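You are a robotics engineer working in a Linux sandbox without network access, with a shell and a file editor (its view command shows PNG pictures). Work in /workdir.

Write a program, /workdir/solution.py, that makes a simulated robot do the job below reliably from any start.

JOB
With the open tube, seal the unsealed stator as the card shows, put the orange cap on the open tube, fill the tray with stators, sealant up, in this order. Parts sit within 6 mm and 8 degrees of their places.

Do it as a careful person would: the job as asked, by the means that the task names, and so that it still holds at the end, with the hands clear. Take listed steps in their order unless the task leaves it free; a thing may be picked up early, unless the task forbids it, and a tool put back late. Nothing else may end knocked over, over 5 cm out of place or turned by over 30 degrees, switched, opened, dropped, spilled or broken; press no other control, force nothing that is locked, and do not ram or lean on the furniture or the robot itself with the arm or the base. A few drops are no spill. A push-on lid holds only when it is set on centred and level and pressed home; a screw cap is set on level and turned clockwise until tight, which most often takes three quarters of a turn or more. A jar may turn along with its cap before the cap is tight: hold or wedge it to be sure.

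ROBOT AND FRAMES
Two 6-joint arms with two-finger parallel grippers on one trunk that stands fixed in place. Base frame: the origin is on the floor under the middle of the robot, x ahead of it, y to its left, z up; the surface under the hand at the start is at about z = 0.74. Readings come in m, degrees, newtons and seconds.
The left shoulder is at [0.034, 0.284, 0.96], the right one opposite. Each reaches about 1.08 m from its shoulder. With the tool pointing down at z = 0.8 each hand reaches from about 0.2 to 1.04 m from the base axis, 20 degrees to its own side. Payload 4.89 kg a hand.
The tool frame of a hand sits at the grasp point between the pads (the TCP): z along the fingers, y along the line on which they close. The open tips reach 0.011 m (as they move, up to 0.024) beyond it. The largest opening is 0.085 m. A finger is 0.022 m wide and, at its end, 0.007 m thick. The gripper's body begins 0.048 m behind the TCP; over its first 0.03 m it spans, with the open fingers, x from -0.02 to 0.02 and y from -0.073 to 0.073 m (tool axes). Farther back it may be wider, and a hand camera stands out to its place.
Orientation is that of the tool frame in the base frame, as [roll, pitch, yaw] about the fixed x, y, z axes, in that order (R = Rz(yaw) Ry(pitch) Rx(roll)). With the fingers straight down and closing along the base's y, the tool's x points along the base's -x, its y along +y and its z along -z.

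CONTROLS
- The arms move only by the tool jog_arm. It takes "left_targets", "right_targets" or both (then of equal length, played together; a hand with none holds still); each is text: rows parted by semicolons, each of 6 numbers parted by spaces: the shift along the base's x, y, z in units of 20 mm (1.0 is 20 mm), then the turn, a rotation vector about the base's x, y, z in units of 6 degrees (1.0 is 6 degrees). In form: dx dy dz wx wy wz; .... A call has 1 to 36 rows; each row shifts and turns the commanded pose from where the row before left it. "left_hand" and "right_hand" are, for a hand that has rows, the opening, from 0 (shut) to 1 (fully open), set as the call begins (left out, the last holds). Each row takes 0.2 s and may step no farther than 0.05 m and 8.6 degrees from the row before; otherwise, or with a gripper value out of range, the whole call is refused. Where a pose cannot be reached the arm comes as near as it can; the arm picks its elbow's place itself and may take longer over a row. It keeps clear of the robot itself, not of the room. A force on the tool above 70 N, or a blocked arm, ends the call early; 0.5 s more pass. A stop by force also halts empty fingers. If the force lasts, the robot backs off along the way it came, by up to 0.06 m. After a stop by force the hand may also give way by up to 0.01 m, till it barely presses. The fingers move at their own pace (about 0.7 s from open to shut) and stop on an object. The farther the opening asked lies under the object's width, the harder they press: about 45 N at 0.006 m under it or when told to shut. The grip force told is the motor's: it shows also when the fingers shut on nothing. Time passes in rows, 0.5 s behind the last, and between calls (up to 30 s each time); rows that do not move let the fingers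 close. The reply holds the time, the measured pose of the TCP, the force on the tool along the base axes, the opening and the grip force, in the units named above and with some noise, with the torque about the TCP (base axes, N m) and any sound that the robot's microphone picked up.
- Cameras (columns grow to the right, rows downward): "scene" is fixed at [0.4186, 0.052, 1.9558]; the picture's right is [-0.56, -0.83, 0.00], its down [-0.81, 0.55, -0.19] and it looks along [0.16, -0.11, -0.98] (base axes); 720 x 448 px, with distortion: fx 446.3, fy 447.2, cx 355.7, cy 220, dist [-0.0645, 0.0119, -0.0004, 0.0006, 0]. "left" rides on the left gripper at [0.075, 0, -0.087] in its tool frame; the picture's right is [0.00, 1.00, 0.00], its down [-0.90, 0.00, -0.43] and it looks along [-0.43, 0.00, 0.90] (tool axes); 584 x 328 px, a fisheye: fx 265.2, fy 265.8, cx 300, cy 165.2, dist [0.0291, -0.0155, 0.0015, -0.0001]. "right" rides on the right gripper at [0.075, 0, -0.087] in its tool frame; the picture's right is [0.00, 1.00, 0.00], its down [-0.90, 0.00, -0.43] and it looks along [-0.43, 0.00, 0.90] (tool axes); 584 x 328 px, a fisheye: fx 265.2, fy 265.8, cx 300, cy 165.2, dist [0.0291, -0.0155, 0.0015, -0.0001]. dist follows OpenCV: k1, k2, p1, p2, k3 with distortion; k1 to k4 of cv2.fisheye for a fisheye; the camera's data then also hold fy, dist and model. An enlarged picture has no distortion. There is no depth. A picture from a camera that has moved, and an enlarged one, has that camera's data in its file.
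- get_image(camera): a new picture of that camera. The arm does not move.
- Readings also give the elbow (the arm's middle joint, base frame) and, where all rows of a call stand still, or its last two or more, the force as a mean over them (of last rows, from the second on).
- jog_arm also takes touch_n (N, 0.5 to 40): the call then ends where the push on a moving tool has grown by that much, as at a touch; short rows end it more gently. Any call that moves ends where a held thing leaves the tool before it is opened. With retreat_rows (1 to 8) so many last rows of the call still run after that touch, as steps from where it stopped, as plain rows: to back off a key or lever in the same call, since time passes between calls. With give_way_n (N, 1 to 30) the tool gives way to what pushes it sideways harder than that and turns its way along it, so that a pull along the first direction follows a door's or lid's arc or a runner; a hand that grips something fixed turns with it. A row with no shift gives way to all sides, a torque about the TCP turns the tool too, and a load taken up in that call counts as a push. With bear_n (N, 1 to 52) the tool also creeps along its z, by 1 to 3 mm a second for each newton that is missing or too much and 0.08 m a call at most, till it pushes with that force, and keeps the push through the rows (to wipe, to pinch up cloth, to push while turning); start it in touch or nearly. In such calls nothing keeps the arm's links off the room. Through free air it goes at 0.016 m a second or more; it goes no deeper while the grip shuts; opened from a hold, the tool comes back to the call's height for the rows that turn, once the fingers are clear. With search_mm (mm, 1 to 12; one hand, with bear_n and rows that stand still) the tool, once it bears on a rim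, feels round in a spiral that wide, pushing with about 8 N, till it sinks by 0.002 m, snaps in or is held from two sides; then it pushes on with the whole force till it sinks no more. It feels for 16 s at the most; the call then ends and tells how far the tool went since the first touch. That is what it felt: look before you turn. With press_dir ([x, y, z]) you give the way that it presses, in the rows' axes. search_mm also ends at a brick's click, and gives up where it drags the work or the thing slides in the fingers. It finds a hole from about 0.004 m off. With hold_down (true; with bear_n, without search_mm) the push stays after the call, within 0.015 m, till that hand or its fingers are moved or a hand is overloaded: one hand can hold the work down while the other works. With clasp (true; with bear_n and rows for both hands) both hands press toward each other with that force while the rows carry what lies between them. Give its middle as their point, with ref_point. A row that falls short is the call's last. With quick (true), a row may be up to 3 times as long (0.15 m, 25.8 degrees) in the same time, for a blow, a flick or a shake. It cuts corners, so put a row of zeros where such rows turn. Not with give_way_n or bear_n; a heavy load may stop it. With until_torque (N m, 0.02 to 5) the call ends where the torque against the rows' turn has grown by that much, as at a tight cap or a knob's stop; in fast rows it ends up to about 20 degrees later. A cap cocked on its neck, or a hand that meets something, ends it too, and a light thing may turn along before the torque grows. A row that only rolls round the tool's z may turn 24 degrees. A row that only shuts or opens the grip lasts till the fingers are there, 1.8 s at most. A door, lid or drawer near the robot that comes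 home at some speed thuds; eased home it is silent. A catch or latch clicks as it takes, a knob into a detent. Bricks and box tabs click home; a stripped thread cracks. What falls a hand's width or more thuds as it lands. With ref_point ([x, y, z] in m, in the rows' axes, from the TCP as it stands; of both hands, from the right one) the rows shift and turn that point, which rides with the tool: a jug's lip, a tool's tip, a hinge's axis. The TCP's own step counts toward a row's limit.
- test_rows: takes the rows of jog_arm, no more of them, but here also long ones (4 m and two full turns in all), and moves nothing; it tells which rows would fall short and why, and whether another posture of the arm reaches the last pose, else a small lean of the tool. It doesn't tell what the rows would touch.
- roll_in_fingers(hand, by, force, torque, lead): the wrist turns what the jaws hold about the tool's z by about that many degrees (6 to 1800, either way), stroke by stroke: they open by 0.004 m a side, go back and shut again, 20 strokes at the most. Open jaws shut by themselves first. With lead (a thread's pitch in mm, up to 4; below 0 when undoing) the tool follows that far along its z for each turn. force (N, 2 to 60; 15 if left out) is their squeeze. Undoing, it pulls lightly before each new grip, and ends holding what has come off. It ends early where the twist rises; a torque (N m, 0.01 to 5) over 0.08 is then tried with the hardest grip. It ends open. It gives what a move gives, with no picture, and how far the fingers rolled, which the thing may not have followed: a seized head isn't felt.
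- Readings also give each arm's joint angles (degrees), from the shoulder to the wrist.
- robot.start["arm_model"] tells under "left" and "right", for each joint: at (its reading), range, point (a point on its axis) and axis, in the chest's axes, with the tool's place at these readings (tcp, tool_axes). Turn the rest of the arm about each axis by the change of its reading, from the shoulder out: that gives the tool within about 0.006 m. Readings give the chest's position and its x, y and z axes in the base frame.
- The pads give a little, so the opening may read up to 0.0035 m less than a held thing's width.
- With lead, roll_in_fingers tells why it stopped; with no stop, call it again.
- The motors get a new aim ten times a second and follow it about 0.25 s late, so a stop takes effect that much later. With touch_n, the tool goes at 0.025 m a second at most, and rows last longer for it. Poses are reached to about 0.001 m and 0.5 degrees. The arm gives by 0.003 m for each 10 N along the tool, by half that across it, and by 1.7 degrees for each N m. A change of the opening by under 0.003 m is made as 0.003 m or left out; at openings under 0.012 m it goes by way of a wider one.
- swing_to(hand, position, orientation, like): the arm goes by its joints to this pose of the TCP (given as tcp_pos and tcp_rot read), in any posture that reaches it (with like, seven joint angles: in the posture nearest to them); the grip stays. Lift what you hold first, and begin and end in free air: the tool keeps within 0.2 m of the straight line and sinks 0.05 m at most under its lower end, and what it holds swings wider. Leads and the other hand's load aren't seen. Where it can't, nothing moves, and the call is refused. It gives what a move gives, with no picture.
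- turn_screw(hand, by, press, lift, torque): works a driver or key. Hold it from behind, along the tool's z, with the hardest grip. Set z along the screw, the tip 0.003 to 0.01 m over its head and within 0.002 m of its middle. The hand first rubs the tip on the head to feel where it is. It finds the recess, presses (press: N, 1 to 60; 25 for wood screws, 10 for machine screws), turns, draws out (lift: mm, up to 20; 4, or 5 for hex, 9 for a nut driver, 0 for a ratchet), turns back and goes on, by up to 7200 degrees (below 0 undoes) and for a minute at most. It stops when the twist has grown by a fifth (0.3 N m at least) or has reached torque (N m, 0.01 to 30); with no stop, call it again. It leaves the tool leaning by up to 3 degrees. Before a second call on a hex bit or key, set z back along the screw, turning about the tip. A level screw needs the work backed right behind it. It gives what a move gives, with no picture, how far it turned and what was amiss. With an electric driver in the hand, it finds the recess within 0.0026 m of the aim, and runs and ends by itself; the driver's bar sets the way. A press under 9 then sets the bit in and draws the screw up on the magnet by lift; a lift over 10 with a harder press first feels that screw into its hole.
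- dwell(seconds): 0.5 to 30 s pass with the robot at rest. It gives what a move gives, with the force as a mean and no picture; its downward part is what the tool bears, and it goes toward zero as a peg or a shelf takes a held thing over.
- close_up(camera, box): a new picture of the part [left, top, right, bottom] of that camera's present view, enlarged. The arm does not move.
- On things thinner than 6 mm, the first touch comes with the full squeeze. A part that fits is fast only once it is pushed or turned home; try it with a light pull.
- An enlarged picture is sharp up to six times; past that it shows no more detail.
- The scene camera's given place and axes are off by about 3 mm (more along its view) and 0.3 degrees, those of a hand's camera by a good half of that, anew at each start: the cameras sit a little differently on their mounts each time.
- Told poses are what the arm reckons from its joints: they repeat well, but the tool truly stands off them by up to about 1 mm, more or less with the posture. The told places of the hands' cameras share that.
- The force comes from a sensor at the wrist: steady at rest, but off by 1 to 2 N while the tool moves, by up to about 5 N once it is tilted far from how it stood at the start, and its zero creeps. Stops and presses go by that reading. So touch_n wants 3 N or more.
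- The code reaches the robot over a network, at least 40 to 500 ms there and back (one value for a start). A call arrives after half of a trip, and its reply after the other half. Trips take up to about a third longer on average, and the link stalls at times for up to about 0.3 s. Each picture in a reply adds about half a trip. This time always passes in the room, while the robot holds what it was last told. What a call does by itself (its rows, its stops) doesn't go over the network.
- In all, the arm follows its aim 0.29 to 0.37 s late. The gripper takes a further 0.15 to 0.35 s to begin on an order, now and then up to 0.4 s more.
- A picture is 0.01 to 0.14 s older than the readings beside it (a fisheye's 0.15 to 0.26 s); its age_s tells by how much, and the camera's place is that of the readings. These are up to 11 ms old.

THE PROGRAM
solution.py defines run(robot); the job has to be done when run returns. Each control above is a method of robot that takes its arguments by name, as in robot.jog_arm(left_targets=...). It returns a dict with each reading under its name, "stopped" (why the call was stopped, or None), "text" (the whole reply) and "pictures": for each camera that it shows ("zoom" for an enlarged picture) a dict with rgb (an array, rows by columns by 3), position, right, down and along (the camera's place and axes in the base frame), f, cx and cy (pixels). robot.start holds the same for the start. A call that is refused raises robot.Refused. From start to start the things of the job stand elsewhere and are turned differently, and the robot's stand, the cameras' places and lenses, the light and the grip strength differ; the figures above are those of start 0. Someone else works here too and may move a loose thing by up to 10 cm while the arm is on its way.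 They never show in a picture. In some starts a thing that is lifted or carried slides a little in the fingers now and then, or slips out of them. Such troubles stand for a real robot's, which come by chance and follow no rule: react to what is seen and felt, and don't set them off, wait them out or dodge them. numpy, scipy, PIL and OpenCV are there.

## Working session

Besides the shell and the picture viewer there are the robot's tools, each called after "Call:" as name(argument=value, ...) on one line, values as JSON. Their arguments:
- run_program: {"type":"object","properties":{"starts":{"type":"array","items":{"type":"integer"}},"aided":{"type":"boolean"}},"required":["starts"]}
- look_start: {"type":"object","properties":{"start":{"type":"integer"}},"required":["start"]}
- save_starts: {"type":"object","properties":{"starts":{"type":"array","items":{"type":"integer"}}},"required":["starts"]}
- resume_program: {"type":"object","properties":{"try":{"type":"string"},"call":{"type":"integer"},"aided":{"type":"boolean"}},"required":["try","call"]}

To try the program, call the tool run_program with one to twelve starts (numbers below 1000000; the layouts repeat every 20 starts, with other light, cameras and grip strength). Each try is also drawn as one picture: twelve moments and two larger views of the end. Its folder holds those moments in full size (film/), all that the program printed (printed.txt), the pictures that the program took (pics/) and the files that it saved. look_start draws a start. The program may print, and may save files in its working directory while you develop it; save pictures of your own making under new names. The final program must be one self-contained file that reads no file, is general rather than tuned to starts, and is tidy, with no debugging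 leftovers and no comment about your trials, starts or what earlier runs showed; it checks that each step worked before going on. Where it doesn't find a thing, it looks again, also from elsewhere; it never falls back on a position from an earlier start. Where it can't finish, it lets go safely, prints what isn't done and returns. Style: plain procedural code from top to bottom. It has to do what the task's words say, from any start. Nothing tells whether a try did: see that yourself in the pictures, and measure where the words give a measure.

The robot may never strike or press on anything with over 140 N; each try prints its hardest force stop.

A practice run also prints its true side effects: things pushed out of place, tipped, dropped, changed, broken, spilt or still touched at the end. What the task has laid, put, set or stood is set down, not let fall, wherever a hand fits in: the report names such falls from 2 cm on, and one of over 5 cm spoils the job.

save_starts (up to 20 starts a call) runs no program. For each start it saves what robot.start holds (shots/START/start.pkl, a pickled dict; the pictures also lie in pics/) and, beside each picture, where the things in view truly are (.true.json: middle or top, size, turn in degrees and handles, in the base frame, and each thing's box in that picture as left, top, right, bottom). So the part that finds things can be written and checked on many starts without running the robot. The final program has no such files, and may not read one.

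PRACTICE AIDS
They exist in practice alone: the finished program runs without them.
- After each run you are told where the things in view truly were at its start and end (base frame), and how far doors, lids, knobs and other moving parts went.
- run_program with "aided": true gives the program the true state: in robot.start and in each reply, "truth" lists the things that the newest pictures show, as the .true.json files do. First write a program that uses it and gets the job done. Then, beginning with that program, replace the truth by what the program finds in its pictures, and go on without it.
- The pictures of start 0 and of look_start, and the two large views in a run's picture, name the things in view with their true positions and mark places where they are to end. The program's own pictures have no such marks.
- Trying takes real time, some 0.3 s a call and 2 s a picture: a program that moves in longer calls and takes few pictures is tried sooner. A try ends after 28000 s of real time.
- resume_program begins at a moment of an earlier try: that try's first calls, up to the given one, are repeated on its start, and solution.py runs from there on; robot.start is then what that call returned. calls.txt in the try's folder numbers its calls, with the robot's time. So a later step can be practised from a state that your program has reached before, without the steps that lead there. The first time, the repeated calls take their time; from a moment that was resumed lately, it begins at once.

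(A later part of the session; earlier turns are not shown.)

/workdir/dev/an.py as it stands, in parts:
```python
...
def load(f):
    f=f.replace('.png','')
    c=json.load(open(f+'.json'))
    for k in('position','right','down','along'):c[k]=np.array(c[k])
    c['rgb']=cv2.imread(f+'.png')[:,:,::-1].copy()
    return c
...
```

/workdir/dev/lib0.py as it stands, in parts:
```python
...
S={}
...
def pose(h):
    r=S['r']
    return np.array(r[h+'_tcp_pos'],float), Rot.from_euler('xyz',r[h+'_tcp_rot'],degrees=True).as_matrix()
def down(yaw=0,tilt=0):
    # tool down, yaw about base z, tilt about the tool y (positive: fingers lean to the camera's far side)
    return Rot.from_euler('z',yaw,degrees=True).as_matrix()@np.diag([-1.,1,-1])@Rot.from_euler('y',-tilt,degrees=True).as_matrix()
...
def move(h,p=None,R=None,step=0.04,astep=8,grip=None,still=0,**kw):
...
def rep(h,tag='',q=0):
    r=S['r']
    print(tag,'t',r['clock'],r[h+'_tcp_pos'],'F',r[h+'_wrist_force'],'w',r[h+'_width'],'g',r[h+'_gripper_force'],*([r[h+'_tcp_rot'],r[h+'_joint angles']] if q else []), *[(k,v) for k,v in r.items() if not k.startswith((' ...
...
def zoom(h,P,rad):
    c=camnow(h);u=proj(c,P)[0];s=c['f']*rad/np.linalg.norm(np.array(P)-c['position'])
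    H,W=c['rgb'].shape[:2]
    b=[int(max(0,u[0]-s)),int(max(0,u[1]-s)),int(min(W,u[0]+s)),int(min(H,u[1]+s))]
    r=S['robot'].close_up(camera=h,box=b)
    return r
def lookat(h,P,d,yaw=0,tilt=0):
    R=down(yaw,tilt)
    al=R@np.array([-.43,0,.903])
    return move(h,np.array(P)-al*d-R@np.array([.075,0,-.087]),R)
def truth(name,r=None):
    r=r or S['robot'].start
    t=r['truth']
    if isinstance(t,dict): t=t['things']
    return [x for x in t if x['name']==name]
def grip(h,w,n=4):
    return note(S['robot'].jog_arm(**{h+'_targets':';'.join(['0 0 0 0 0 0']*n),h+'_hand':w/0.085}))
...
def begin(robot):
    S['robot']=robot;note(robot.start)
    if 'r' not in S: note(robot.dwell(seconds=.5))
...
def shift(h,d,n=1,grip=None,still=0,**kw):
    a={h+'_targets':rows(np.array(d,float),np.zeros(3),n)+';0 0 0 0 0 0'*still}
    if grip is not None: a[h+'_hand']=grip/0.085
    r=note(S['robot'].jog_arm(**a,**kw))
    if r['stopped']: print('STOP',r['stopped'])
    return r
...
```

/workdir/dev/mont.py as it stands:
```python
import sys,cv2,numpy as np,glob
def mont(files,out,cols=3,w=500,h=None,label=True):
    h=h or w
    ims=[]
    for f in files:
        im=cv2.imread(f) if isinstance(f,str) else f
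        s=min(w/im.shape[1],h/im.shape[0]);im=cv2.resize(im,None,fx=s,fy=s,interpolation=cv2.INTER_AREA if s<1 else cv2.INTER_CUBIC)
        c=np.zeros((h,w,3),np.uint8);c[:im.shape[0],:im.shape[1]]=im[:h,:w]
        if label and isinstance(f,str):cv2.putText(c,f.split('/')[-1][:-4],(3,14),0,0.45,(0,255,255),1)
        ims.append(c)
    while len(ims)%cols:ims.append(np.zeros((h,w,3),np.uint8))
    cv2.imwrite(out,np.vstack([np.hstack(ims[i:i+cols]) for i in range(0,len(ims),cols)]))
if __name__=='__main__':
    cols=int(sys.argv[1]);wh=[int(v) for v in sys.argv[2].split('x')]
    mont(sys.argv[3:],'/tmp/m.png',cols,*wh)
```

View /tmp/m.png

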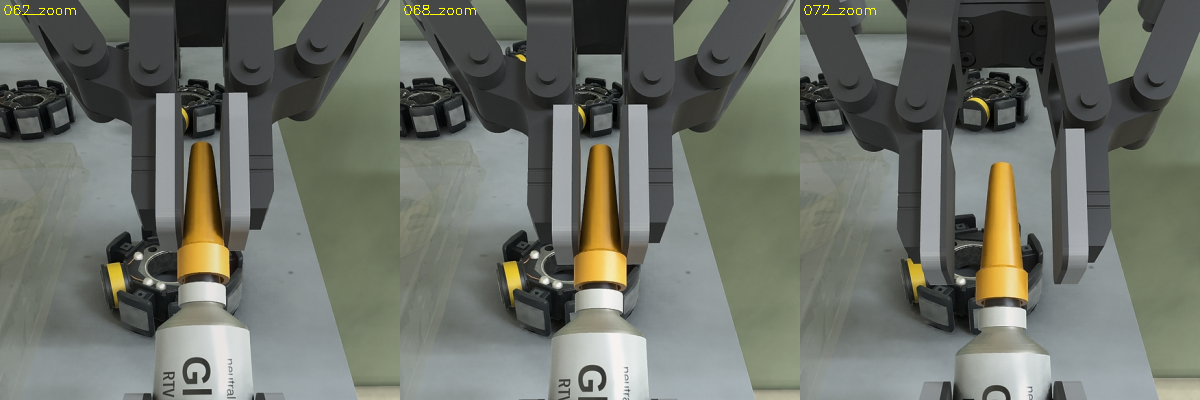

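```bash
cd /workdir; cat > dev/e10.py <<'E'
def extra(r): return [l for l in r['text'].split('\n') if not l.startswith(('left','right','chest','clock'))]
def run(robot):
    begin(robot)
    t=truth('open tube')[0]
    y=np.radians(t['yaw']);ax=np.array([np.cos(y)*np.cos(.1),np.sin(y)*np.cos(.1),np.sin(.1)])
    tip=np.array(t['centre'])+ax*0.0875+[0,0,.0008]
    R=down(t['yaw']+180,0)
    g=tip-ax*0.080
    tcp=np.r_[g[:2],0.7655]
    move('left',tcp+[0,0,.1],R,grip=0.045)
    move('left',tcp,R,step=.02);rep('left')
    for w in (.0317,.0286,.0255):grip('left',w,1);rep('left',w)
    p,R=pose('left');tipT=R.T@(tip-p);axT=R.T@ax;print(tipT,axT)
    zoom('left',tip,.03)
    move('left',tcp+[0,0,.16],R)
    T=np.r_[t['centre'][:2],0.74+0.173]
    phi=np.degrees(np.arctan2(axT[0],axT[2]))
    RL=down(135,-(180-phi));print(RL@axT)
    move('left',T+[0,0,.06]-RL@tipT,RL);rep('left',q=1)
    move('left',T+[0,0,.01]-RL@tipT,RL,step=.02);rep('left',q=1)
    shift('left',[0,0,-.016],8,touch_n=3);rep('left')
    p,R=pose('left');tip=p+R@tipT;print('tip',tip)
    r=zoom('left',tip,.03);print(truth('open tube',r))
    cap=np.array(truth('orange cap')[0]['centre'])*[1,1,0]+[0,0,.74]
    RR=down(45,0)
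    move('right',cap+[0,0,.15],RR,grip=.04);move('right',cap+[0,0,.034],RR,step=.02)
    grip('right',0,1);rep('right')
    move('right',cap+[0,0,.26],RR)
    move('right',tip+[0,0,.034+.02],RR);rep('right',q=1)
    r=zoom('right',tip,.04);zoom('left',tip,.03);print(truth('open tube',r),truth('orange cap',r))
    robot.get_image(camera='scene')
E
cat dev/lib0.py dev/e10.py > solution.py
```

```text
(no output)
```

Call:
run_program(starts=[1], aided=true)

```text
start 1: the program ran to its end; ended at 31 s after 21 calls; force stops 0; side effects: batch tube is still touched; batch tube/cap is still touched; picture: runs/023_start1/film.png
truly, at the start (base frame, m): open tube middle [0.486, -0.065, 0.75], turned -94.0 degrees; unsealed stator middle [0.505, -0.228, 0.753], turned 15.0 degrees; taped stator middle [0.537, 0.23, 0.753], turned 122.0 degrees; taped stator middle [0.676, 0.222, 0.753], turned -34.0 degrees; taped stator middle [0.852, 0.21, 0.753], turned -102.0 degrees; taped stator middle [0.517, 0.378, 0.753], turned 166.0 degrees; taped stator middle [0.692, 0.348, 0.753], turned -158.0 degrees; taped stator middle [0.889, 0.348, 0.753], turned -132.0 degrees; taped stator middle [0.501, -0.477, 0.753], turned 72.0 degrees; taped stator middle [0.645, -0.477, 0.753], turned 13.0 degrees; taped stator middle [0.94, -0.445, 0.753], turned 48.0 degrees; taped stator middle [0.547, -0.606, 0.753], turned 45.0 degrees; taped stator middle [0.76, -0.589, 0.753], turned 72.0 degrees; orange cap middle [0.442, -0.369, 0.76], turned -98.0 degrees; batch stator tray middle [0.76, -0.13, 0.758], turned 0.0 degrees
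truly, at the end (base frame, m): open tube middle [0.488, -0.065, 0.835], turned -46.0 degrees; unsealed stator middle [0.505, -0.228, 0.753], turned 15.0 degrees; taped stator middle [0.537, 0.23, 0.753], turned 122.0 degrees; taped stator middle [0.676, 0.222, 0.753], turned -34.0 degrees; taped stator middle [0.852, 0.21, 0.753], turned -102.0 degrees; taped stator middle [0.517, 0.378, 0.753], turned 166.0 degrees; taped stator middle [0.692, 0.348, 0.753], turned -158.0 degrees; taped stator middle [0.889, 0.348, 0.753], turned -132.0 degrees; taped stator middle [0.501, -0.477, 0.753], turned 72.0 degrees; taped stator middle [0.645, -0.477, 0.753], turned 13.0 degrees; taped stator middle [0.94, -0.445, 0.753], turned 48.0 degrees; taped stator middle [0.547, -0.606, 0.753], turned 45.0 degrees; taped stator middle [0.76, -0.589, 0.753], turned 72.0 degrees; orange cap middle [0.487, -0.069, 0.962], turned -98.0 degrees; batch stator tray middle [0.76, -0.13, 0.758], turned 0.0 degrees
 t 4.8 [0.4861, -0.0724, 0.7659] F [-0.1, 0.1, 0.3] w 0.0453 g 0.1
0.0317 t 6.2 [0.4861, -0.0724, 0.7659] F [0.2, 0.0, 0.3] w 0.0313 g 0.1
0.0286 t 7.9 [0.4861, -0.0724, 0.766] F [0.1, 0.0, 0.4] w 0.0297 g 2.3
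0.0255 t 9.3 [0.4861, -0.0724, 0.766] F [0.1, 0.2, 0.2] w 0.0297 g 8.4
[0.0797 0.0004 0.0067] [ 0.9953 -0.004  -0.0963]
[0.0028 0.0028 1.    ]
 t 15.0 [0.4762, -0.0549, 0.8948] F [3.0, -0.8, 5.9] w 0.0297 g 8.9 [-168.4, -80.6, -58.7] [29.9, 51.2, 0.0, 125.7, 257.3, 73.1, 175.3]
 t 16.4 [0.4773, -0.0546, 0.8606] F [3.2, -1.1, 6.2] w 0.0297 g 8.8 [-160.0, -82.3, -65.9] [30.5, 58.3, 0.0, 122.6, 263.4, 74.9, 175.4]
 t 18.9 [0.4771, -0.0541, 0.8446] F [3.4, -1.2, 6.1] w 0.0297 g 8.7
tip [ 0.4859 -0.0689  0.9227]
[{'name': 'open tube', 'centre': [0.488, -0.065, 0.835], 'size': [0.025, 0.038, 0.171], 'yaw': -46.0, 'tilt': 3, 'foot_top_z': [0.748, 0.921]}]
 t 25.0 [0.4423, -0.369, 0.7742] F [-0.1, -0.1, -0.2] w 0.0129 g 21.7
 t 29.4 [0.4861, -0.0688, 0.9763] F [-0.2, -0.1, 0.1] w 0.0129 g 21.4 [-179.7, -0.3, -135.2] [25.6, 10.6, 0.0, 103.3, 113.8, 90.4, -19.2]
[{'name': 'open tube', 'centre': [0.488, -0.065, 0.835], 'size': [0.025, 0.038, 0.171], 'yaw': -46.0, 'tilt': 3, 'foot_top_z': [0.748, 0.921]}] [{'name': 'orange cap', 'centre': [0.487, -0.069, 0.962], 'size': [0.014, 0.014, 0.04], 'yaw': -98.0, 'tilt': 0, 'foot_top_z': [0.942, 0.982]}]
```

```bash
cd /workdir; ls runs/023_start1/pics runs/023_start1/film; python dev/mont.py 3 480x400 $(ls runs/023_start1/pics/*zoom*.png | tail -3) $(ls runs/023_start1/pics/*scene.png | tail -1) $(ls runs/023_start1/film/*.png | tail -2); python -c "
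import pickle,json;d=pickle.load(open('shots/1/start.pkl','rb'));m=d['arm_model'];print(json.dumps(m['left']));print([k for k in d])"
```

```text
runs/023_start1/film:
00_0s.png
01_6s.png
02_6s.png
03_12s.png
04_19s.png
05_19s.png
06_25s.png
07_25s.png
08_30s.png
09_31s.png
10_31s.png
11_31s.png

runs/023_start1/pics:
000_left.json
000_left.png
000_right.json
000_right.png
000_scene.json
000_scene.png
007_left.json
007_left.png
008_zoom.json
008_zoom.png
015_zoom.json
015_zoom.png
022_right.json
022_right.png
023_zoom.json
023_zoom.png
025_zoom.json
025_zoom.png
026_scene.json
026_scene.png
{"at": [20.31, 11.45, 0.0, 84.68, 96.15, 90.04, 20.32], "range": [[-170.0, 170.0], [-95.0, 112.0], [0.0, 0.0], [2.0, 164.0], [-66.0, 273.0], [-170.0, 170.0], [-175.0, 175.0]], "point": [[0.06, 0.42, 0.0], [0.0121, 0.2906, 0.0], [0.0121, 0.2906, 0.0], [0.1367, 0.3841, 0.4165], [0.5023, 0.2489, 0.3747], [0.4582, 0.1298, 0.3747], [0.552, 0.0951, 0.2747]], "axis": [[0.0, 0.0, -1.0], [0.347, 0.9378, 0.0], [0.0, 0.0, 0.0], [0.347, 0.9378, 0.0], [-0.347, -0.9378, 0.0], [0.9378, -0.347, 0.0003], [-0.0005, -0.0006, 1.0]], "slides": [false, false, false, false, false, false, false], "tcp": [0.5521, 0.0952, 0.1327], "tool_axes": [[-1.0, -0.0002, -0.0005], [-0.0002, 1.0, 0.0006], [0.0005, 0.0006, -1.0]]}
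['stopped', 'text', 'clock', 'left_tcp_pos', 'left_tcp_rot', 'left_wrist_force', 'left_moment', 'left_width', 'left_gripper_force', 'left_joint angles', 'left_elbow', 'right_tcp_pos', 'right_tcp_rot', 'right_wrist_force', 'right_moment', 'right_width', 'right_gripper_force', 'right_joint angles', 'right_elbow', 'chest position', 'chest axes', 'pictures', 'arm_model']
```

View /tmp/m.png

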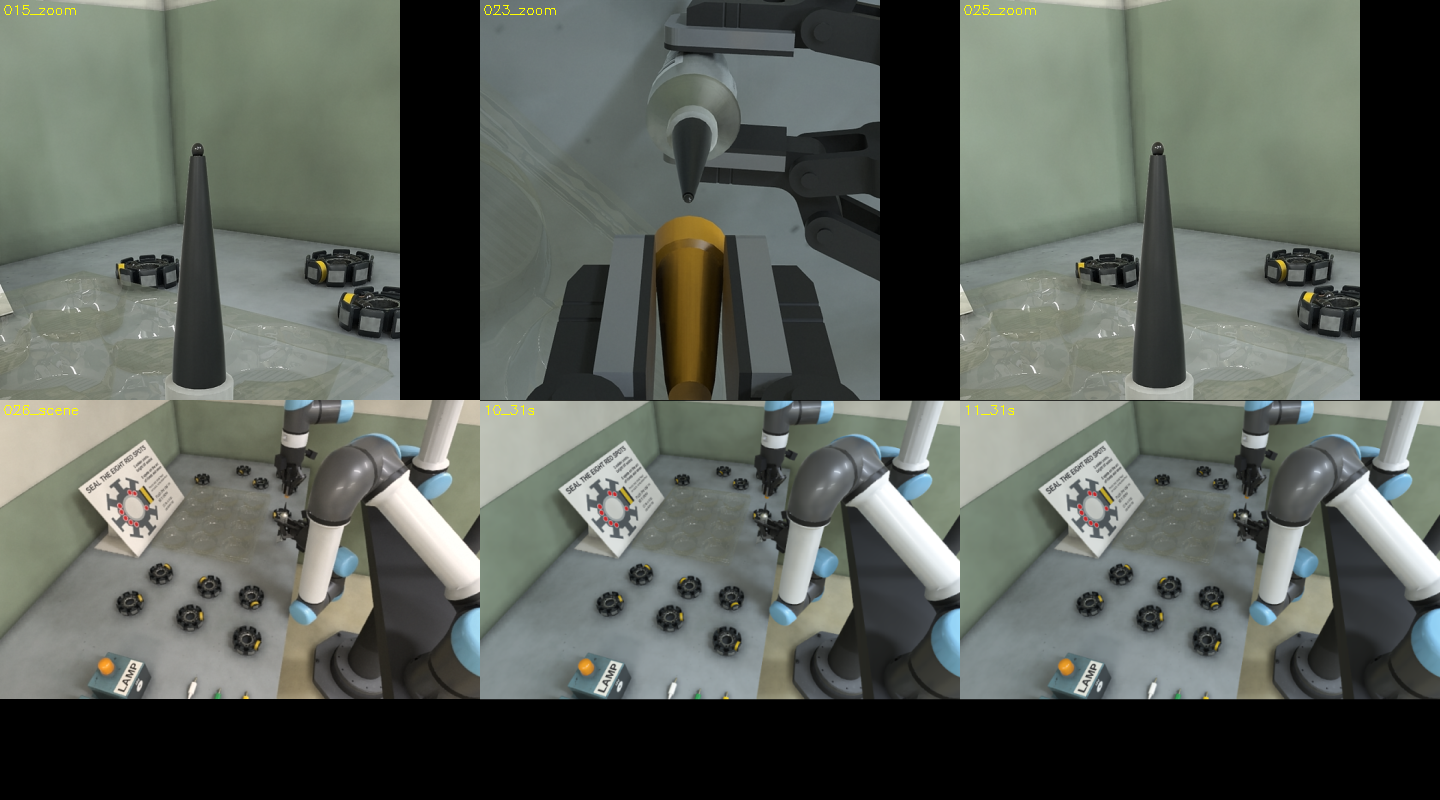

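```bash
cd /workdir; cat > dev/e11.py <<'E'
def extra(r): return [l for l in r['text'].split('\n') if not l.startswith(('left','right','chest','clock'))]
def run(robot):
    begin(robot)
    p0=pose('right')[0]
    def pr():
        r=S['r'];print(r['clock'],'dz %.1f'%((p0-pose('right')[0])[2]*1e3),r['right_wrist_force'],r['left_wrist_force'],r['left_width'],r['left_gripper_force'],r['right_width'],extra(r))
    shift('right',[.001,0,-.022],3);pr()
    shift('right',[0,0,-.030],6);pr()
    for i in range(16):
        r=shift('right',[0,0,-.003],2);pr()
        if i%5==4:zoom('left',[.487,-.067,.885],.03)
        if r['right_wrist_force'][2]>48:break
    r=zoom('left',[.487,-.067,.885],.03);print(truth('open tube',r),truth('orange cap',r))
    shift('right',[0,0,.012],4);pr()
    for i in range(4):shift('right',[0,0,.004],2);pr()
    r=zoom('left',[.487,-.067,.885],.03);print(truth('open tube',r),truth('orange cap',r))
E
cat dev/lib0.py dev/e11.py > solution.py; tail -3 runs/023_start1/calls.txt
```

```text
19 30.1 s close_up
20 30.4 s close_up
21 30.8 s get_image
```

Call:
resume_program(try="023_start1", call=21, aided=true)

```text
start 1: the program ran to its end; ended at 63 s after 29 calls; force stops 0; side effects: batch tube is still touched; batch tube/cap is still touched; picture: runs/024_start1/film.png
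truly, at the start (base frame, m): open tube middle [0.486, -0.065, 0.75], turned -94.0 degrees; unsealed stator middle [0.505, -0.228, 0.753], turned 15.0 degrees; taped stator middle [0.537, 0.23, 0.753], turned 122.0 degrees; taped stator middle [0.676, 0.222, 0.753], turned -34.0 degrees; taped stator middle [0.852, 0.21, 0.753], turned -102.0 degrees; taped stator middle [0.517, 0.378, 0.753], turned 166.0 degrees; taped stator middle [0.692, 0.348, 0.753], turned -158.0 degrees; taped stator middle [0.889, 0.348, 0.753], turned -132.0 degrees; taped stator middle [0.501, -0.477, 0.753], turned 72.0 degrees; taped stator middle [0.645, -0.477, 0.753], turned 13.0 degrees; taped stator middle [0.94, -0.445, 0.753], turned 48.0 degrees; taped stator middle [0.547, -0.606, 0.753], turned 45.0 degrees; taped stator middle [0.76, -0.589, 0.753], turned 72.0 degrees; orange cap middle [0.442, -0.369, 0.76], turned -98.0 degrees; batch stator tray middle [0.76, -0.13, 0.758], turned 0.0 degrees
truly, at the end (base frame, m): open tube middle [0.488, -0.065, 0.826], turned -46.0 degrees; unsealed stator middle [0.505, -0.228, 0.753], turned 15.0 degrees; taped stator middle [0.537, 0.23, 0.753], turned 122.0 degrees; taped stator middle [0.676, 0.222, 0.753], turned -34.0 degrees; taped stator middle [0.852, 0.21, 0.753], turned -102.0 degrees; taped stator middle [0.517, 0.378, 0.753], turned 166.0 degrees; taped stator middle [0.692, 0.348, 0.753], turned -158.0 degrees; taped stator middle [0.889, 0.348, 0.753], turned -132.0 degrees; taped stator middle [0.501, -0.477, 0.753], turned 72.0 degrees; taped stator middle [0.645, -0.477, 0.753], turned 13.0 degrees; taped stator middle [0.94, -0.445, 0.753], turned 48.0 degrees; taped stator middle [0.547, -0.606, 0.753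], turned 45.0 degrees; taped stator middle [0.76, -0.589, 0.753], turned 72.0 degrees; orange cap middle [0.489, -0.069, 0.91], turned -90.0 degrees; batch stator tray middle [0.76, -0.13, 0.758], turned 0.0 degrees
32.4 dz 21.9 [0.2, 0.1, 0.0] [3.3, -1.4, 5.8] 0.0297 8.9 0.0129 []
34.4 dz 51.9 [0.1, 0.9, 0.5] [3.1, -2.0, 5.7] 0.0297 9.0 0.0124 []
35.7 dz 54.9 [0.3, 0.9, 0.4] [3.1, -2.0, 5.6] 0.0297 9.2 0.0124 []
36.9 dz 56.8 [0.0, 0.5, 2.2] [2.8, -1.6, 4.2] 0.0297 8.5 0.0124 []
38.2 dz 57.9 [-0.4, -0.3, 5.9] [3.3, -1.4, 0.6] 0.0297 8.9 0.0124 []
39.4 dz 59.9 [-0.4, 0.0, 7.1] [3.2, -1.5, -0.8] 0.0292 8.9 0.0124 []
40.7 dz 64.0 [0.1, 0.4, 6.6] [2.9, -1.7, -0.4] 0.0288 7.6 0.0124 []
42.7 dz 65.4 [0.0, 0.1, 8.5] [3.6, -1.4, 0.1] 0.0283 7.8 0.0124 []
43.9 dz 65.8 [0.1, 0.6, 15.0] [4.5, -1.4, 1.1] 0.0283 7.2 0.0124 []
45.1 dz 67.7 [0.5, 0.0, 17.8] [4.7, -0.6, 1.5] 0.0283 6.7 0.0124 []
46.4 dz 70.9 [0.1, 0.1, 17.4] [4.9, -0.5, 1.8] 0.0283 7.1 0.0131 []
47.6 dz 73.7 [0.4, 0.9, 17.3] [4.5, -1.5, 2.1] 0.0283 6.8 0.0136 []
49.3 dz 77.0 [0.7, -0.1, 17.3] [4.4, -0.8, 2.3] 0.0283 7.2 0.014 []
50.5 dz 82.2 [-0.6, -0.2, 12.5] [5.2, -1.1, 3.7] 0.0283 6.7 0.014 []
51.8 dz 84.9 [-0.6, -0.3, 13.0] [5.4, -0.6, 4.2] 0.0283 7.0 0.014 []
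53.0 dz 85.3 [-0.9, 0.3, 17.0] [6.2, -1.3, 4.1] 0.0283 7.2 0.014 []
54.3 dz 85.8 [-0.7, 0.5, 24.4] [6.6, -0.6, 3.5] 0.0283 7.3 0.014 []
55.9 dz 86.6 [-0.4, 0.5, 29.0] [7.2, 0.1, 3.3] 0.0283 7.5 0.014 []
[{'name': 'open tube', 'centre': [0.489, -0.064, 0.825], 'size': [0.025, 0.038, 0.171], 'yaw': -46.0, 'tilt': 3, 'foot_top_z': [0.739, 0.912]}] [{'name': 'orange cap', 'centre': [0.491, -0.068, 0.895], 'size': [0.014, 0.014, 0.04], 'yaw': -90.0, 'tilt': 4, 'foot_top_z': [0.875, 0.916]}]
57.9 dz 86.0 [0.5, 2.0, 3.7] [3.7, -2.2, 7.4] 0.0283 7.2 0.014 []
59.1 dz 83.9 [1.2, 1.5, -0.5] [2.4, -2.9, 8.2] 0.0283 6.7 0.014 []
60.4 dz 80.2 [0.1, 0.0, -0.5] [3.1, -1.4, 7.4] 0.0283 7.0 0.014 []
61.6 dz 75.7 [0.1, 0.2, -0.6] [3.1, -1.4, 7.3] 0.0283 6.5 0.014 []
62.9 dz 71.8 [-0.2, 0.0, -0.5] [3.3, -1.5, 7.3] 0.0283 6.5 0.014 []
[{'name': 'open tube', 'centre': [0.488, -0.065, 0.826], 'size': [0.025, 0.038, 0.171], 'yaw': -46.0, 'tilt': 3, 'foot_top_z': [0.739, 0.912]}] [{'name': 'orange cap', 'centre': [0.489, -0.069, 0.91], 'size': [0.014, 0.014, 0.04], 'yaw': -90.0, 'tilt': 3, 'foot_top_z': [0.889, 0.931]}]
```

```bash
cd /workdir; cat > dev/e11.py <<'E'
def extra(r): return [l for l in r['text'].split('\n') if not l.startswith(('left','right','chest','clock'))]
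def run(robot):
    begin(robot)
    p0=pose('right')[0]
    def pr():
        r=S['r'];print(r['clock'],'dz %.1f'%((p0-pose('right')[0])[2]*1e3),r['right_wrist_force'],r['left_wrist_force'],r['left_width'],r['left_gripper_force'],r['right_width'],extra(r))
    shift('right',[.001,0,-.022],3);pr()
    shift('right',[0,0,-.047],10);pr()
    grip('right',.03,1)
    r=shift('right',[0,0,.045],2);pr()
    r=zoom('left',[.487,-.067,.885],.03);print(truth('open tube',r),truth('orange cap',r))
    grip('right',0,1)
    move('right',[.4885,-.069,.943]);pr()
    shift('right',[0,0,-.012],6,touch_n=4);pr()
    for i in range(12):
        r=shift('right',[0,0,-.002],2);pr()
        if i%6==5:zoom('left',[.487,-.067,.885],.03)
        if r['right_wrist_force'][2]>50:break
    r=zoom('left',[.487,-.067,.885],.03);print(truth('open tube',r),truth('orange cap',r))
    shift('right',[0,0,.03],4);pr()
    r=zoom('left',[.487,-.067,.885],.03);print(truth('open tube',r),truth('orange cap',r))
E
cat dev/lib0.py dev/e11.py > solution.py
```

```text
(no output)
```

Call:
resume_program(try="023_start1", call=21, aided=true)

```text
start 1: the program ran to its end; ended at 61 s after 26 calls; force stops 0; side effects: batch tube is still touched; picture: runs/025_start1/film.png
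truly, at the start (base frame, m): open tube middle [0.486, -0.065, 0.75], turned -94.0 degrees; unsealed stator middle [0.505, -0.228, 0.753], turned 15.0 degrees; taped stator middle [0.537, 0.23, 0.753], turned 122.0 degrees; taped stator middle [0.676, 0.222, 0.753], turned -34.0 degrees; taped stator middle [0.852, 0.21, 0.753], turned -102.0 degrees; taped stator middle [0.517, 0.378, 0.753], turned 166.0 degrees; taped stator middle [0.692, 0.348, 0.753], turned -158.0 degrees; taped stator middle [0.889, 0.348, 0.753], turned -132.0 degrees; taped stator middle [0.501, -0.477, 0.753], turned 72.0 degrees; taped stator middle [0.645, -0.477, 0.753], turned 13.0 degrees; taped stator middle [0.94, -0.445, 0.753], turned 48.0 degrees; taped stator middle [0.547, -0.606, 0.753], turned 45.0 degrees; taped stator middle [0.76, -0.589, 0.753], turned 72.0 degrees; orange cap middle [0.442, -0.369, 0.76], turned -98.0 degrees; batch stator tray middle [0.76, -0.13, 0.758], turned 0.0 degrees
truly, at the end (base frame, m): open tube middle [0.488, -0.065, 0.826], turned -46.0 degrees; unsealed stator middle [0.505, -0.228, 0.753], turned 15.0 degrees; taped stator middle [0.537, 0.23, 0.753], turned 122.0 degrees; taped stator middle [0.676, 0.222, 0.753], turned -34.0 degrees; taped stator middle [0.852, 0.21, 0.753], turned -102.0 degrees; taped stator middle [0.517, 0.378, 0.753], turned 166.0 degrees; taped stator middle [0.692, 0.348, 0.753], turned -158.0 degrees; taped stator middle [0.889, 0.348, 0.753], turned -132.0 degrees; taped stator middle [0.501, -0.477, 0.753], turned 72.0 degrees; taped stator middle [0.645, -0.477, 0.753], turned 13.0 degrees; taped stator middle [0.94, -0.445, 0.753], turned 48.0 degrees; taped stator middle [0.547, -0.606, 0.753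], turned 45.0 degrees; taped stator middle [0.76, -0.589, 0.753], turned 72.0 degrees; orange cap middle [0.489, -0.068, 0.895], turned -84.0 degrees; batch stator tray middle [0.76, -0.13, 0.758], turned 0.0 degrees
32.4 dz 22.2 [0.0, 0.2, 0.0] [3.1, -1.4, 6.0] 0.0297 8.9 0.0129 []
35.2 dz 65.6 [0.1, 0.3, 7.4] [3.0, -1.5, 0.2] 0.0283 7.5 0.012 []
37.9 dz 23.9 [-0.2, 0.0, -0.5] [3.2, -1.2, 5.5] 0.0283 7.0 0.0304 []
[{'name': 'open tube', 'centre': [0.488, -0.065, 0.827], 'size': [0.025, 0.038, 0.171], 'yaw': -46.0, 'tilt': 3, 'foot_top_z': [0.74, 0.914]}] [{'name': 'orange cap', 'centre': [0.487, -0.069, 0.897], 'size': [0.014, 0.014, 0.04], 'yaw': -84.0, 'tilt': 3, 'foot_top_z': [0.877, 0.918]}]
41.1 dz 33.5 [-0.2, 0.1, -0.1] [3.2, -1.3, 5.3] 0.0283 7.8 0.0 []
STOP stopped in row 5 (right hand): the force on the tool changed by as much as was asked; the commanded pose now lies on the row's line, as far along as the tool got
42.8 dz 35.8 [0.0, -0.4, 0.6] [3.0, -0.9, 5.5] 0.0283 7.5 0.0 ["stopped in row 5 (right hand): the force on the tool changed by as much as was asked; the commanded pose now lies on the row's line, as far along as the tool got"]
44.0 dz 36.0 [-0.3, -0.3, 4.1] [3.5, -0.8, 5.6] 0.0283 7.6 0.0 []
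45.3 dz 36.3 [-0.2, -0.9, 8.7] [4.1, -0.5, 5.7] 0.0283 6.8 0.0 []
46.5 dz 36.4 [0.0, -0.6, 11.1] [4.2, -0.3, 5.6] 0.0283 6.7 0.0 []
47.8 dz 36.6 [0.0, -0.7, 15.3] [4.7, 0.4, 5.3] 0.0283 6.9 0.0 []
49.0 dz 37.7 [-0.5, -0.5, 17.6] [5.4, 0.1, 4.6] 0.0283 7.6 0.0 ['heard: snap']
50.3 dz 37.9 [-0.4, -0.7, 22.0] [6.1, 0.4, 4.7] 0.0283 7.8 0.0 []
51.9 dz 37.9 [0.3, -0.5, 26.6] [5.9, 0.2, 4.6] 0.0283 6.9 0.0 []
53.2 dz 37.9 [0.0, 0.1, 31.1] [6.6, -0.2, 4.5] 0.0283 7.1 0.0 []
54.4 dz 38.3 [0.7, 0.2, 34.8] [7.2, 0.8, 3.9] 0.0283 7.4 0.0 []
55.6 dz 38.3 [1.0, 0.5, 39.5] [7.1, 0.3, 4.3] 0.0283 7.4 0.0 []
56.9 dz 38.2 [0.9, 0.4, 44.1] [8.4, 0.2, 3.8] 0.0283 7.5 0.0 ['the left forearm leant on something, up to 6 N']
58.1 dz 38.3 [1.7, 0.8, 45.9] [7.5, 0.3, 4.0] 0.0283 7.6 0.0 ['the left forearm leant on something, up to 6 N']
[{'name': 'open tube', 'centre': [0.489, -0.064, 0.825], 'size': [0.025, 0.038, 0.171], 'yaw': -46.0, 'tilt': 3, 'foot_top_z': [0.739, 0.912]}] [{'name': 'orange cap', 'centre': [0.491, -0.067, 0.894], 'size': [0.014, 0.014, 0.04], 'yaw': -84.0, 'tilt': 3, 'foot_top_z': [0.874, 0.915]}]
60.5 dz 30.2 [0.1, 0.3, -0.4] [3.5, -1.4, 6.5] 0.0283 7.2 0.0 []
[{'name': 'open tube', 'centre': [0.488, -0.065, 0.826], 'size': [0.025, 0.038, 0.171], 'yaw': -46.0, 'tilt': 3, 'foot_top_z': [0.74, 0.912]}] [{'name': 'orange cap', 'centre': [0.489, -0.068, 0.895], 'size': [0.014, 0.014, 0.04], 'yaw': -84.0, 'tilt': 3, 'foot_top_z': [0.874, 0.915]}]
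```

```bash
cd /workdir; cat > dev/e12.py <<'E'
def extra(r): return [l[:60] for l in r['text'].split('\n') if not l.startswith(('left','right','chest','clock'))]
def run(robot):
    begin(robot)
    tr=np.array(truth('batch stator tray')[0]['centre'])
    st=[s for s in truth('taped stator') if s['centre'][1]<tr[1]]
    h='right'
    def pr(t):
        r=S['r'];print(t,r[h+'_tcp_pos'],r[h+'_wrist_force'],r[h+'_width'],r[h+'_gripper_force'],extra(r))
    for s,(dx,dy),yaw in zip(st,[(0,-.055),(0,.055),(-.12,-.165),(-.12,-.055)],[0,90,45,0]):
        c=np.array(s['centre']);R=down((s['yaw']+22.5)%45-22.5,0)
        move(h,c+[0,0,.1],R,grip=.085)
        if yaw==45:zoom(h,c,.06)
        move(h,c+[0,0,.012],R,step=.02);pr('at')
        grip(h,0,1);move(h,c+[0,0,.1],R);pr('up')
        P=np.r_[tr[:2]+[dx,dy],.765];R=down(yaw,0)
        move(h,P+[0,0,.1],R);move(h,P+[0,0,.045],R,step=.02);pr('over')
        r=shift(h,[0,0,-.05],12,touch_n=5);pr('down')
        r=zoom(h,P,.08);print([(t['centre'],t['tilt']) for t in r['truth'] if np.linalg.norm(np.array(t['centre'])-P)<.04 or 'tray' in t['name']])
        grip(h,.085,1);pr('open')
        r=zoom(h,P,.08);print([(t['centre'],t['tilt']) for t in r['truth'] if np.linalg.norm(np.array(t['centre'])-P)<.04 or 'tray' in t['name']])
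        move(h,P+[0,0,.1],R);pr('left')
    lookat(h,tr+[0,-.055,0],.35,0,-25);robot.get_image(camera=h)
E
cat dev/lib0.py dev/e12.py > solution.py
```

```text
(no output)
```

Call:
run_program(starts=[0], aided=true)

```text
start 0: the program ran to its end; ended at 79 s after 48 calls; force stops 0; side effects: none; picture: runs/026_start0/film.png
truly, at the start (base frame, m): open tube middle [0.429, -0.012, 0.75], turned -92.0 degrees; unsealed stator middle [0.441, -0.189, 0.753], turned -22.0 degrees; taped stator middle [0.517, 0.164, 0.753], turned 3.0 degrees; taped stator middle [0.658, 0.178, 0.753], turned -105.0 degrees; taped stator middle [0.843, 0.174, 0.753], turned 89.0 degrees; taped stator middle [0.452, 0.286, 0.753], turned -117.0 degrees; taped stator middle [0.585, 0.366, 0.753], turned -1.0 degrees; taped stator middle [0.854, 0.331, 0.753], turned 65.0 degrees; taped stator middle [0.455, -0.439, 0.753], turned -119.0 degrees; taped stator middle [0.648, -0.455, 0.753], turned 0.0 degrees; taped stator middle [0.778, -0.485, 0.753], turned -63.0 degrees; taped stator middle [0.442, -0.596, 0.753], turned -85.0 degrees; taped stator middle [0.601, -0.616, 0.753], turned 15.0 degrees; orange cap middle [0.396, -0.318, 0.76], turned -96.0 degrees; batch stator tray middle [0.71, -0.13, 0.758], turned 0.0 degrees
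truly, at the end (base frame, m): open tube middle [0.429, -0.012, 0.75], turned -92.0 degrees; unsealed stator middle [0.441, -0.189, 0.753], turned -22.0 degrees; taped stator middle [0.517, 0.164, 0.753], turned 3.0 degrees; taped stator middle [0.658, 0.178, 0.753], turned -105.0 degrees; taped stator middle [0.843, 0.174, 0.753], turned 89.0 degrees; taped stator middle [0.452, 0.286, 0.753], turned -117.0 degrees; taped stator middle [0.585, 0.366, 0.753], turned -1.0 degrees; taped stator middle [0.854, 0.331, 0.753], turned 65.0 degrees; taped stator middle [0.71, -0.183, 0.754], turned -137.0 degrees; taped stator middle [0.71, -0.077, 0.754], turned 90.0 degrees; taped stator middle [0.587, -0.294, 0.754], turned 0.0 degrees; taped stator middle [0.591, -0.185, 0.754], turned -90.0 degrees; taped stator middle [0.601, -0.616, 0.753], turned 15.0 degrees; batch stator tray middle [0.71, -0.13, 0.758], turned 0.0 degrees; sealing card middle [1.026, -0.135, 0.873], turned -89.0 degrees; orange cap middle [0.396, -0.318, 0.76], turned -96.0 degrees

down [0.7105, -0.185, 0.7734] [-0.6, 0.6, -1.5] 0.0799 44.0 ['stopped in row 12 (right hand): the force on the tool change']
[([0.711, -0.185, 0.761], 0), ([0.711, -0.13, 0.758], 0)]
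open [0.7109, -0.185, 0.7742] [0.3, 0.2, 0.6] 0.0853 0.0 []
[([0.712, -0.185, 0.754], 0), ([0.711, -0.13, 0.758], 0)]
left [0.7097, -0.1852, 0.8649] [-0.2, 0.5, -0.1] 0.0853 0.1 []
at [0.6484, -0.4544, 0.7647] [0.2, 0.4, 0.7] 0.0853 0.0 []
up [0.6475, -0.4543, 0.8519] [-0.1, 0.3, -2.5] 0.0799 44.2 []
over [0.7105, -0.0753, 0.8098] [0.4, 0.2, -1.7] 0.0799 44.6 []
STOP stopped in row 11 (right hand): the force on the tool changed by as much as was asked; the commanded pose now lies on the row's line, as far along as the tool got
down [0.7112, -0.0753, 0.7739] [0.4, 0.2, -1.2] 0.0799 44.6 ['stopped in row 11 (right hand): the force on the tool change']
[([0.711, -0.075, 0.762], 0), ([0.711, -0.13, 0.758], 0)]
open [0.7104, -0.0755, 0.7741] [0.8, 0.4, 0.5] 0.0853 0.0 []
[([0.71, -0.076, 0.754], 0), ([0.711, -0.13, 0.758], 0)]
left [0.7095, -0.0751, 0.8646] [0.0, 0.4, 0.0] 0.0853 0.1 []
at [0.7781, -0.4847, 0.7649] [0.4, 0.4, 0.8] 0.0853 0.0 []
up [0.7785, -0.4851, 0.8522] [0.0, 0.6, -2.0] 0.0799 43.9 []
over [0.5897, -0.2945, 0.8103] [0.1, 0.5, -1.5] 0.0799 43.8 []
STOP stopped in row 10 (right hand): the force on the tool changed by as much as was asked; the commanded pose now lies on the row's line, as far along as the tool got
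down [0.5899, -0.295, 0.7821] [1.6, -0.4, 1.1] 0.0799 44.4 ['stopped in row 10 (right hand): the force on the tool change']
[([0.59, -0.295, 0.77], 1), ([0.71, -0.13, 0.758], 0)]
open [0.5895, -0.2945, 0.7826] [0.1, 0.4, 0.2] 0.0853 0.1 []
[([0.587, -0.294, 0.754], 0), ([0.71, -0.13, 0.758], 0)]
left [0.5902, -0.2956, 0.8638] [-0.1, 0.1, 0.0] 0.0853 0.0 []
at [0.4418, -0.5954, 0.7656] [0.0, 0.2, 0.7] 0.0853 0.0 []
up [0.4424, -0.5957, 0.8519] [-0.1, 0.2, -1.9] 0.0797 44.5 []
over [0.59, -0.1858, 0.8098] [-0.2, 0.6, -1.4] 0.0797 44.9 []
STOP stopped in row 11 (right hand): the force on the tool changed by as much as was asked; the commanded pose now lies on the row's line, as far along as the tool got
down [0.5905, -0.1852, 0.7743] [-0.5, 0.2, -0.6] 0.0797 44.2 ['stopped in row 11 (right hand): the force on the tool change']
[([0.591, -0.185, 0.761], 0), ([0.71, -0.13, 0.758], 0)]
open [0.5907, -0.185, 0.7745] [0.5, 1.2, 0.3] 0.0853 0.0 []
[([0.591, -0.185, 0.754], 0), ([0.71, -0.13, 0.758], 0)]
left [0.5891, -0.1856, 0.864] [0.0, 0.2, 0.2] 0.0853 0.1 []
```

```bash
cd /workdir; ls -la --time-style=full-iso runs/026_start0/pics | awk '{print $7,$9}' | grep png; ls -la --time-style=full-iso runs/026_start0 | head; python dev/mont.py 3 500x500 $(ls runs/026_start0/pics/*zoom*.png | sed -n '1p;4p;5p') ; cp /tmp/m.png /tmp/m1.png; python dev/mont.py 1 1168x656 $(ls runs/026_start0/pics/*right.png | tail -1)
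```

```text
00:00:00.000000000 000_left.png
00:00:00.000000000 000_right.png
00:00:00.000000000 000_scene.png
00:00:00.000000000 010_right.png
00:00:00.000000000 011_zoom.png
00:00:00.000000000 013_zoom.png
00:00:00.000000000 025_zoom.png
00:00:00.000000000 028_zoom.png
00:00:00.000000000 032_zoom.png
00:00:00.000000000 041_zoom.png
00:00:00.000000000 043_zoom.png
00:00:00.000000000 055_zoom.png
00:00:00.000000000 057_zoom.png
00:00:00.000000000 061_right.png
total 1632
drwxr-xr-x  4 agent agent    4096 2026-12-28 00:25:54.326052692 +0000 .
drwxr-xr-x 29 agent agent    4096 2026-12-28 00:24:01.830047947 +0000 ..
-rw-r--r--  1 agent agent     864 1970-01-01 00:00:00.000000000 +0000 calls.txt
drwxr-xr-x  2 agent agent    4096 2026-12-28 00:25:54.314052691 +0000 film
-rw-r--r--  1 agent agent 1635945 1970-01-01 00:00:00.000000000 +0000 film.png
drwxr-xr-x  2 agent agent    4096 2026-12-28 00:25:47.578072351 +0000 pics
-rw-r--r--  1 agent agent    2850 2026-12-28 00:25:45.156093489 +0000 printed.txt
-rw-r--r--  1 agent agent    6764 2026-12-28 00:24:01.836298709 +0000 solution.py
```

View /tmp/m1.png

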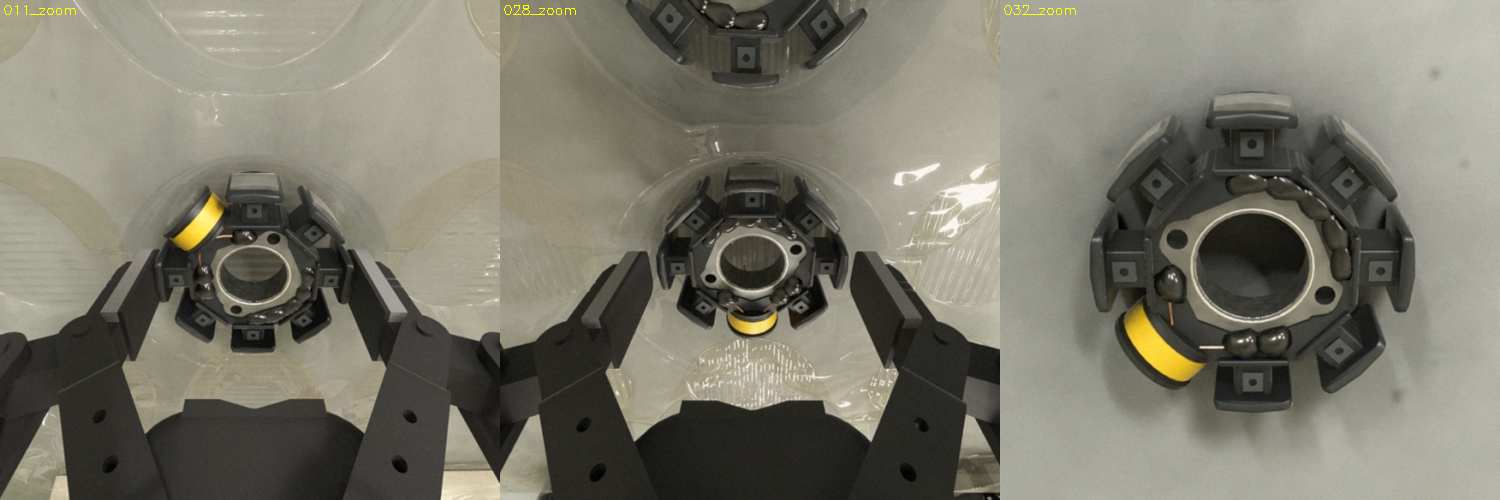

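View /tmp/m.png

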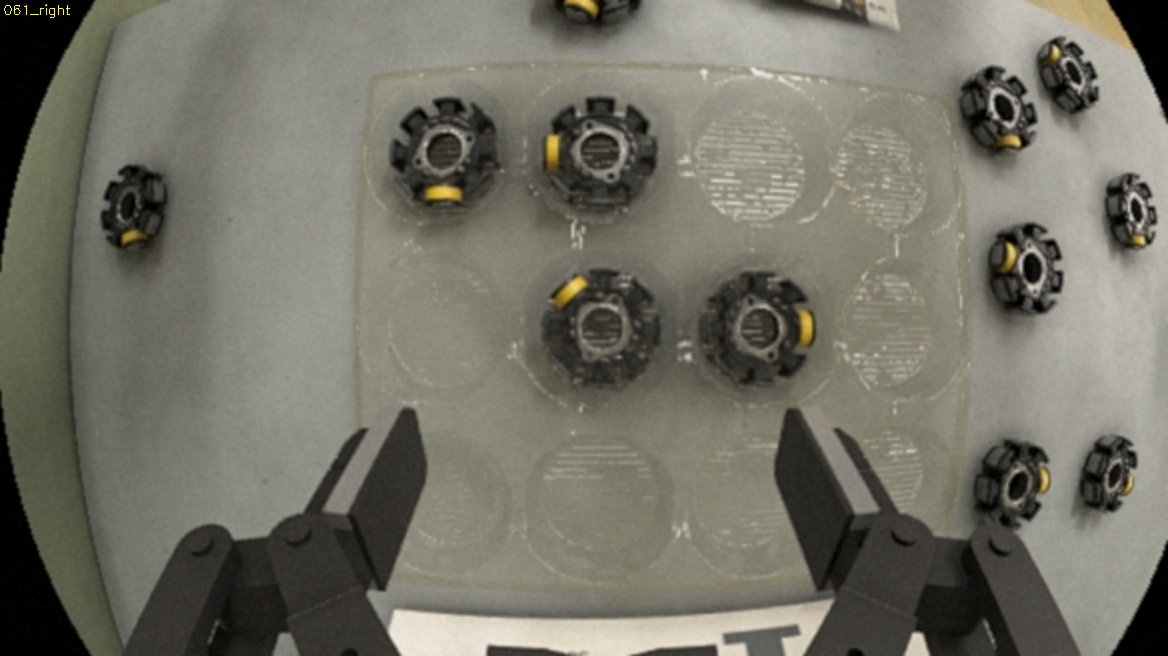

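```bash
cd /workdir; for i in 011 012 013 014 015 016 017 018; do echo == $i; cut -c1-150 runs/${i}_start1/printed.txt | head -14; ls runs/${i}_start1/pics/*.png | tail -2; done
```

```text
== 011
0 25.4 9.7 (1.89, 3.5, 0.75)
22.3 t 27.5 [0.5372, -0.1343, 0.8551] F [0.7, -2.0, 1.0] w 0.0292 g 16.8
rel 29.2 9.5 (4.19, 38.6, 2.7)
   31.3 9.3 (4.19, 38.6, 2.7)
   33.4 9.2 (4.19, 38.6, 2.7)
22.3 t 35.1 [0.5373, -0.1343, 0.8546] F [0.9, -2.0, 1.1] w 0.0292 g 16.7
rel 36.7 7.6 (5.34, 79.8, 3.82)
   38.8 8.0 (5.34, 79.8, 3.82)
   41.0 7.3 (5.34, 79.9, 3.91)
22.9 t 43.2 [0.5374, -0.1342, 0.8545] F [0.7, -1.9, 0.8] w 0.0292 g 13.0
rel 44.9 5.7 (5.95, 110.3, 4.29)
   47.0 5.3 (5.95, 110.3, 4.29)
   49.1 5.6 (5.95, 110.3, 4.28)
23.4 t 51.7 [0.5375, -0.1342, 0.8549] F [0.5, -2.2, 0.7] w 0.0292 g 13.3
runs/011_start1/pics/060_zoom.png
runs/011_start1/pics/063_zoom.png
== 012
22.3 t 29.7 [0.5547, -0.2157, 0.8599] F [0.4, -1.6, 1.5] w 0.0292 g 16.7
22.3 t 42.5 [0.5409, -0.19, 0.8492] F [0.6, -2.0, 1.3] w 0.0292 g 15.8
23.3 t 50.4 [0.5136, -0.2079, 0.8473] F [0.7, -1.7, 1.3] w 0.0292 g 13.2
runs/012_start1/pics/060_zoom.png
runs/012_start1/pics/062_zoom.png
== 013
22.3 t 28.4 [0.5371, -0.1341, 0.8613] F [0.7, -1.8, 1.0] w 0.0292 g 16.6
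dt 1.5999999999999979 1.7000000000000028
0 30.1 6.0 (4.6, 51.0, 2.7)
after 36.0 6.2 (3.36, 19.9, 1.59)
23.4 t 38.1 [0.5375, -0.1343, 0.8613] F [0.5, -2.1, 1.0] w 0.0292 g 12.1
dt 2.1000000000000014 1.6000000000000014
2 39.7 5.8 (4.4, 44.5, 2.58)
after 45.3 5.5 (3.24, 17.9, 1.78)
23.8 t 47.4 [0.5372, -0.1344, 0.8617] F [0.7, -2.1, 0.8] w 0.0292 g 11.7
dt 2.1000000000000014 1.6000000000000014
4 49.0 5.3 (3.91, 31.4, 2.61)
after 54.6 5.4 (3.92, 31.5, 2.56)
24.0 t 56.6 [0.5371, -0.1345, 0.8618] F [0.4, -2.4, 0.7] w 0.0292 g 11.5
dt 2.0 1.6999999999999957
runs/013_start1/pics/070_zoom.png
runs/013_start1/pics/072_zoom.png
== 014
formed 29.7 7.8 (4.25, 40.1, 3.08)
0.004 t 32.9 [0.515, -0.2166, 0.8491] F [0.7, -2.1, 1.4] w 0.0297 g 7.2
0.003 t 34.7 [0.5151, -0.2164, 0.8476] F [0.8, -2.1, 1.5] w 0.0297 g 7.4
0.002 t 36.1 [0.515, -0.2167, 0.8466] F [0.7, -1.8, 1.1] w 0.0297 g 8.0
0.0015 t 37.6 [0.5151, -0.2167, 0.8467] F [0.9, -2.1, 1.1] w 0.0297 g 7.3
0.001 t 39.0 [0.5151, -0.2166, 0.8454] F [0.8, -2.1, 1.3] w 0.0297 g 7.5
0.0005 t 40.4 [0.5151, -0.2166, 0.8455] F [0.6, -2.0, 1.5] w 0.0297 g 6.9
0 t 41.9 [0.5152, -0.2166, 0.8442] F [0.6, -2.0, 1.1] w 0.0297 g 8.0
after 45.1 7.4 (1.9, 3.6, 0.75)
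 t 49.3 [0.5553, -0.2159, 0.8479] F [0.5, -1.9, 1.3] w 0.0292 g 21.0
 t 64.0 [0.5553, -0.2159, 0.8478] F [0.6, -1.9, 1.2] w 0.0297 g 7.7
after 69.3 7.9 (2.5, 8.2, 1.2)
runs/014_start1/pics/064_zoom.png
runs/014_start1/pics/065_zoom.png
== 015
 t 30.5 [0.5551, -0.2162, 0.8479] F [0.5, -1.9, 1.3] w 0.0292 g 20.2
 t 35.9 [0.5551, -0.2162, 0.8478] F [0.6, -2.2, 1.3] w 0.0297 g 7.4
after 42.2 7.6 (2.19, 5.5, 1.47)
runs/015_start1/pics/038_right.png
runs/015_start1/pics/039_zoom.png
== 016
formed 29.7 7.4 (4.2, 38.7, 2.41)
 t 35.7 [0.5406, -0.2289, 0.8445] F [0.7, -2.4, 1.2] w 0.0297 g 8.1
after 38.3 7.9 (1.89, 3.5, 0.71)
runs/016_start1/pics/037_right.png
runs/016_start1/pics/038_zoom.png
== 017
 t 30.6 [0.5127, -0.1593, 0.9283] F [0.1, -0.5, -0.6] w 0.0297 g 8.3 [-177.3, 2.2, -47.2] [42.5, 37.9, 0.0, 70.2, 106.1, 92.9, 175.3]
 t 39.0 [0.5126, -0.1593, 0.9588] F [0.9, -0.3, 1.3] w 0.0297 g 9.8 [-179.9, 40.0, 119.8] [36.5, 26.6, 0.0, 104.3, 168.4, 75.0, -18.6]
runs/017_start1/pics/031_zoom.png
runs/017_start1/pics/034_zoom.png
== 018
formed 29.7 6.0 (4.25, 40.1, 3.08)
 t 36.9 [0.5535, -0.2198, 0.845] F [0.6, -2.1, 1.4] w 0.0297 g 6.3
 t 45.3 [0.541, -0.19, 0.8479] F [0.1, -1.8, 1.0] w 0.0292 g 12.0
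 t 51.1 [0.541, -0.19, 0.8478] F [0.1, -1.9, 1.1] w 0.0297 g 5.5
after 53.6 4.7 (2.66, 9.9, 2.08)
runs/018_start1/pics/057_zoom.png
runs/018_start1/pics/058_zoom.png
```

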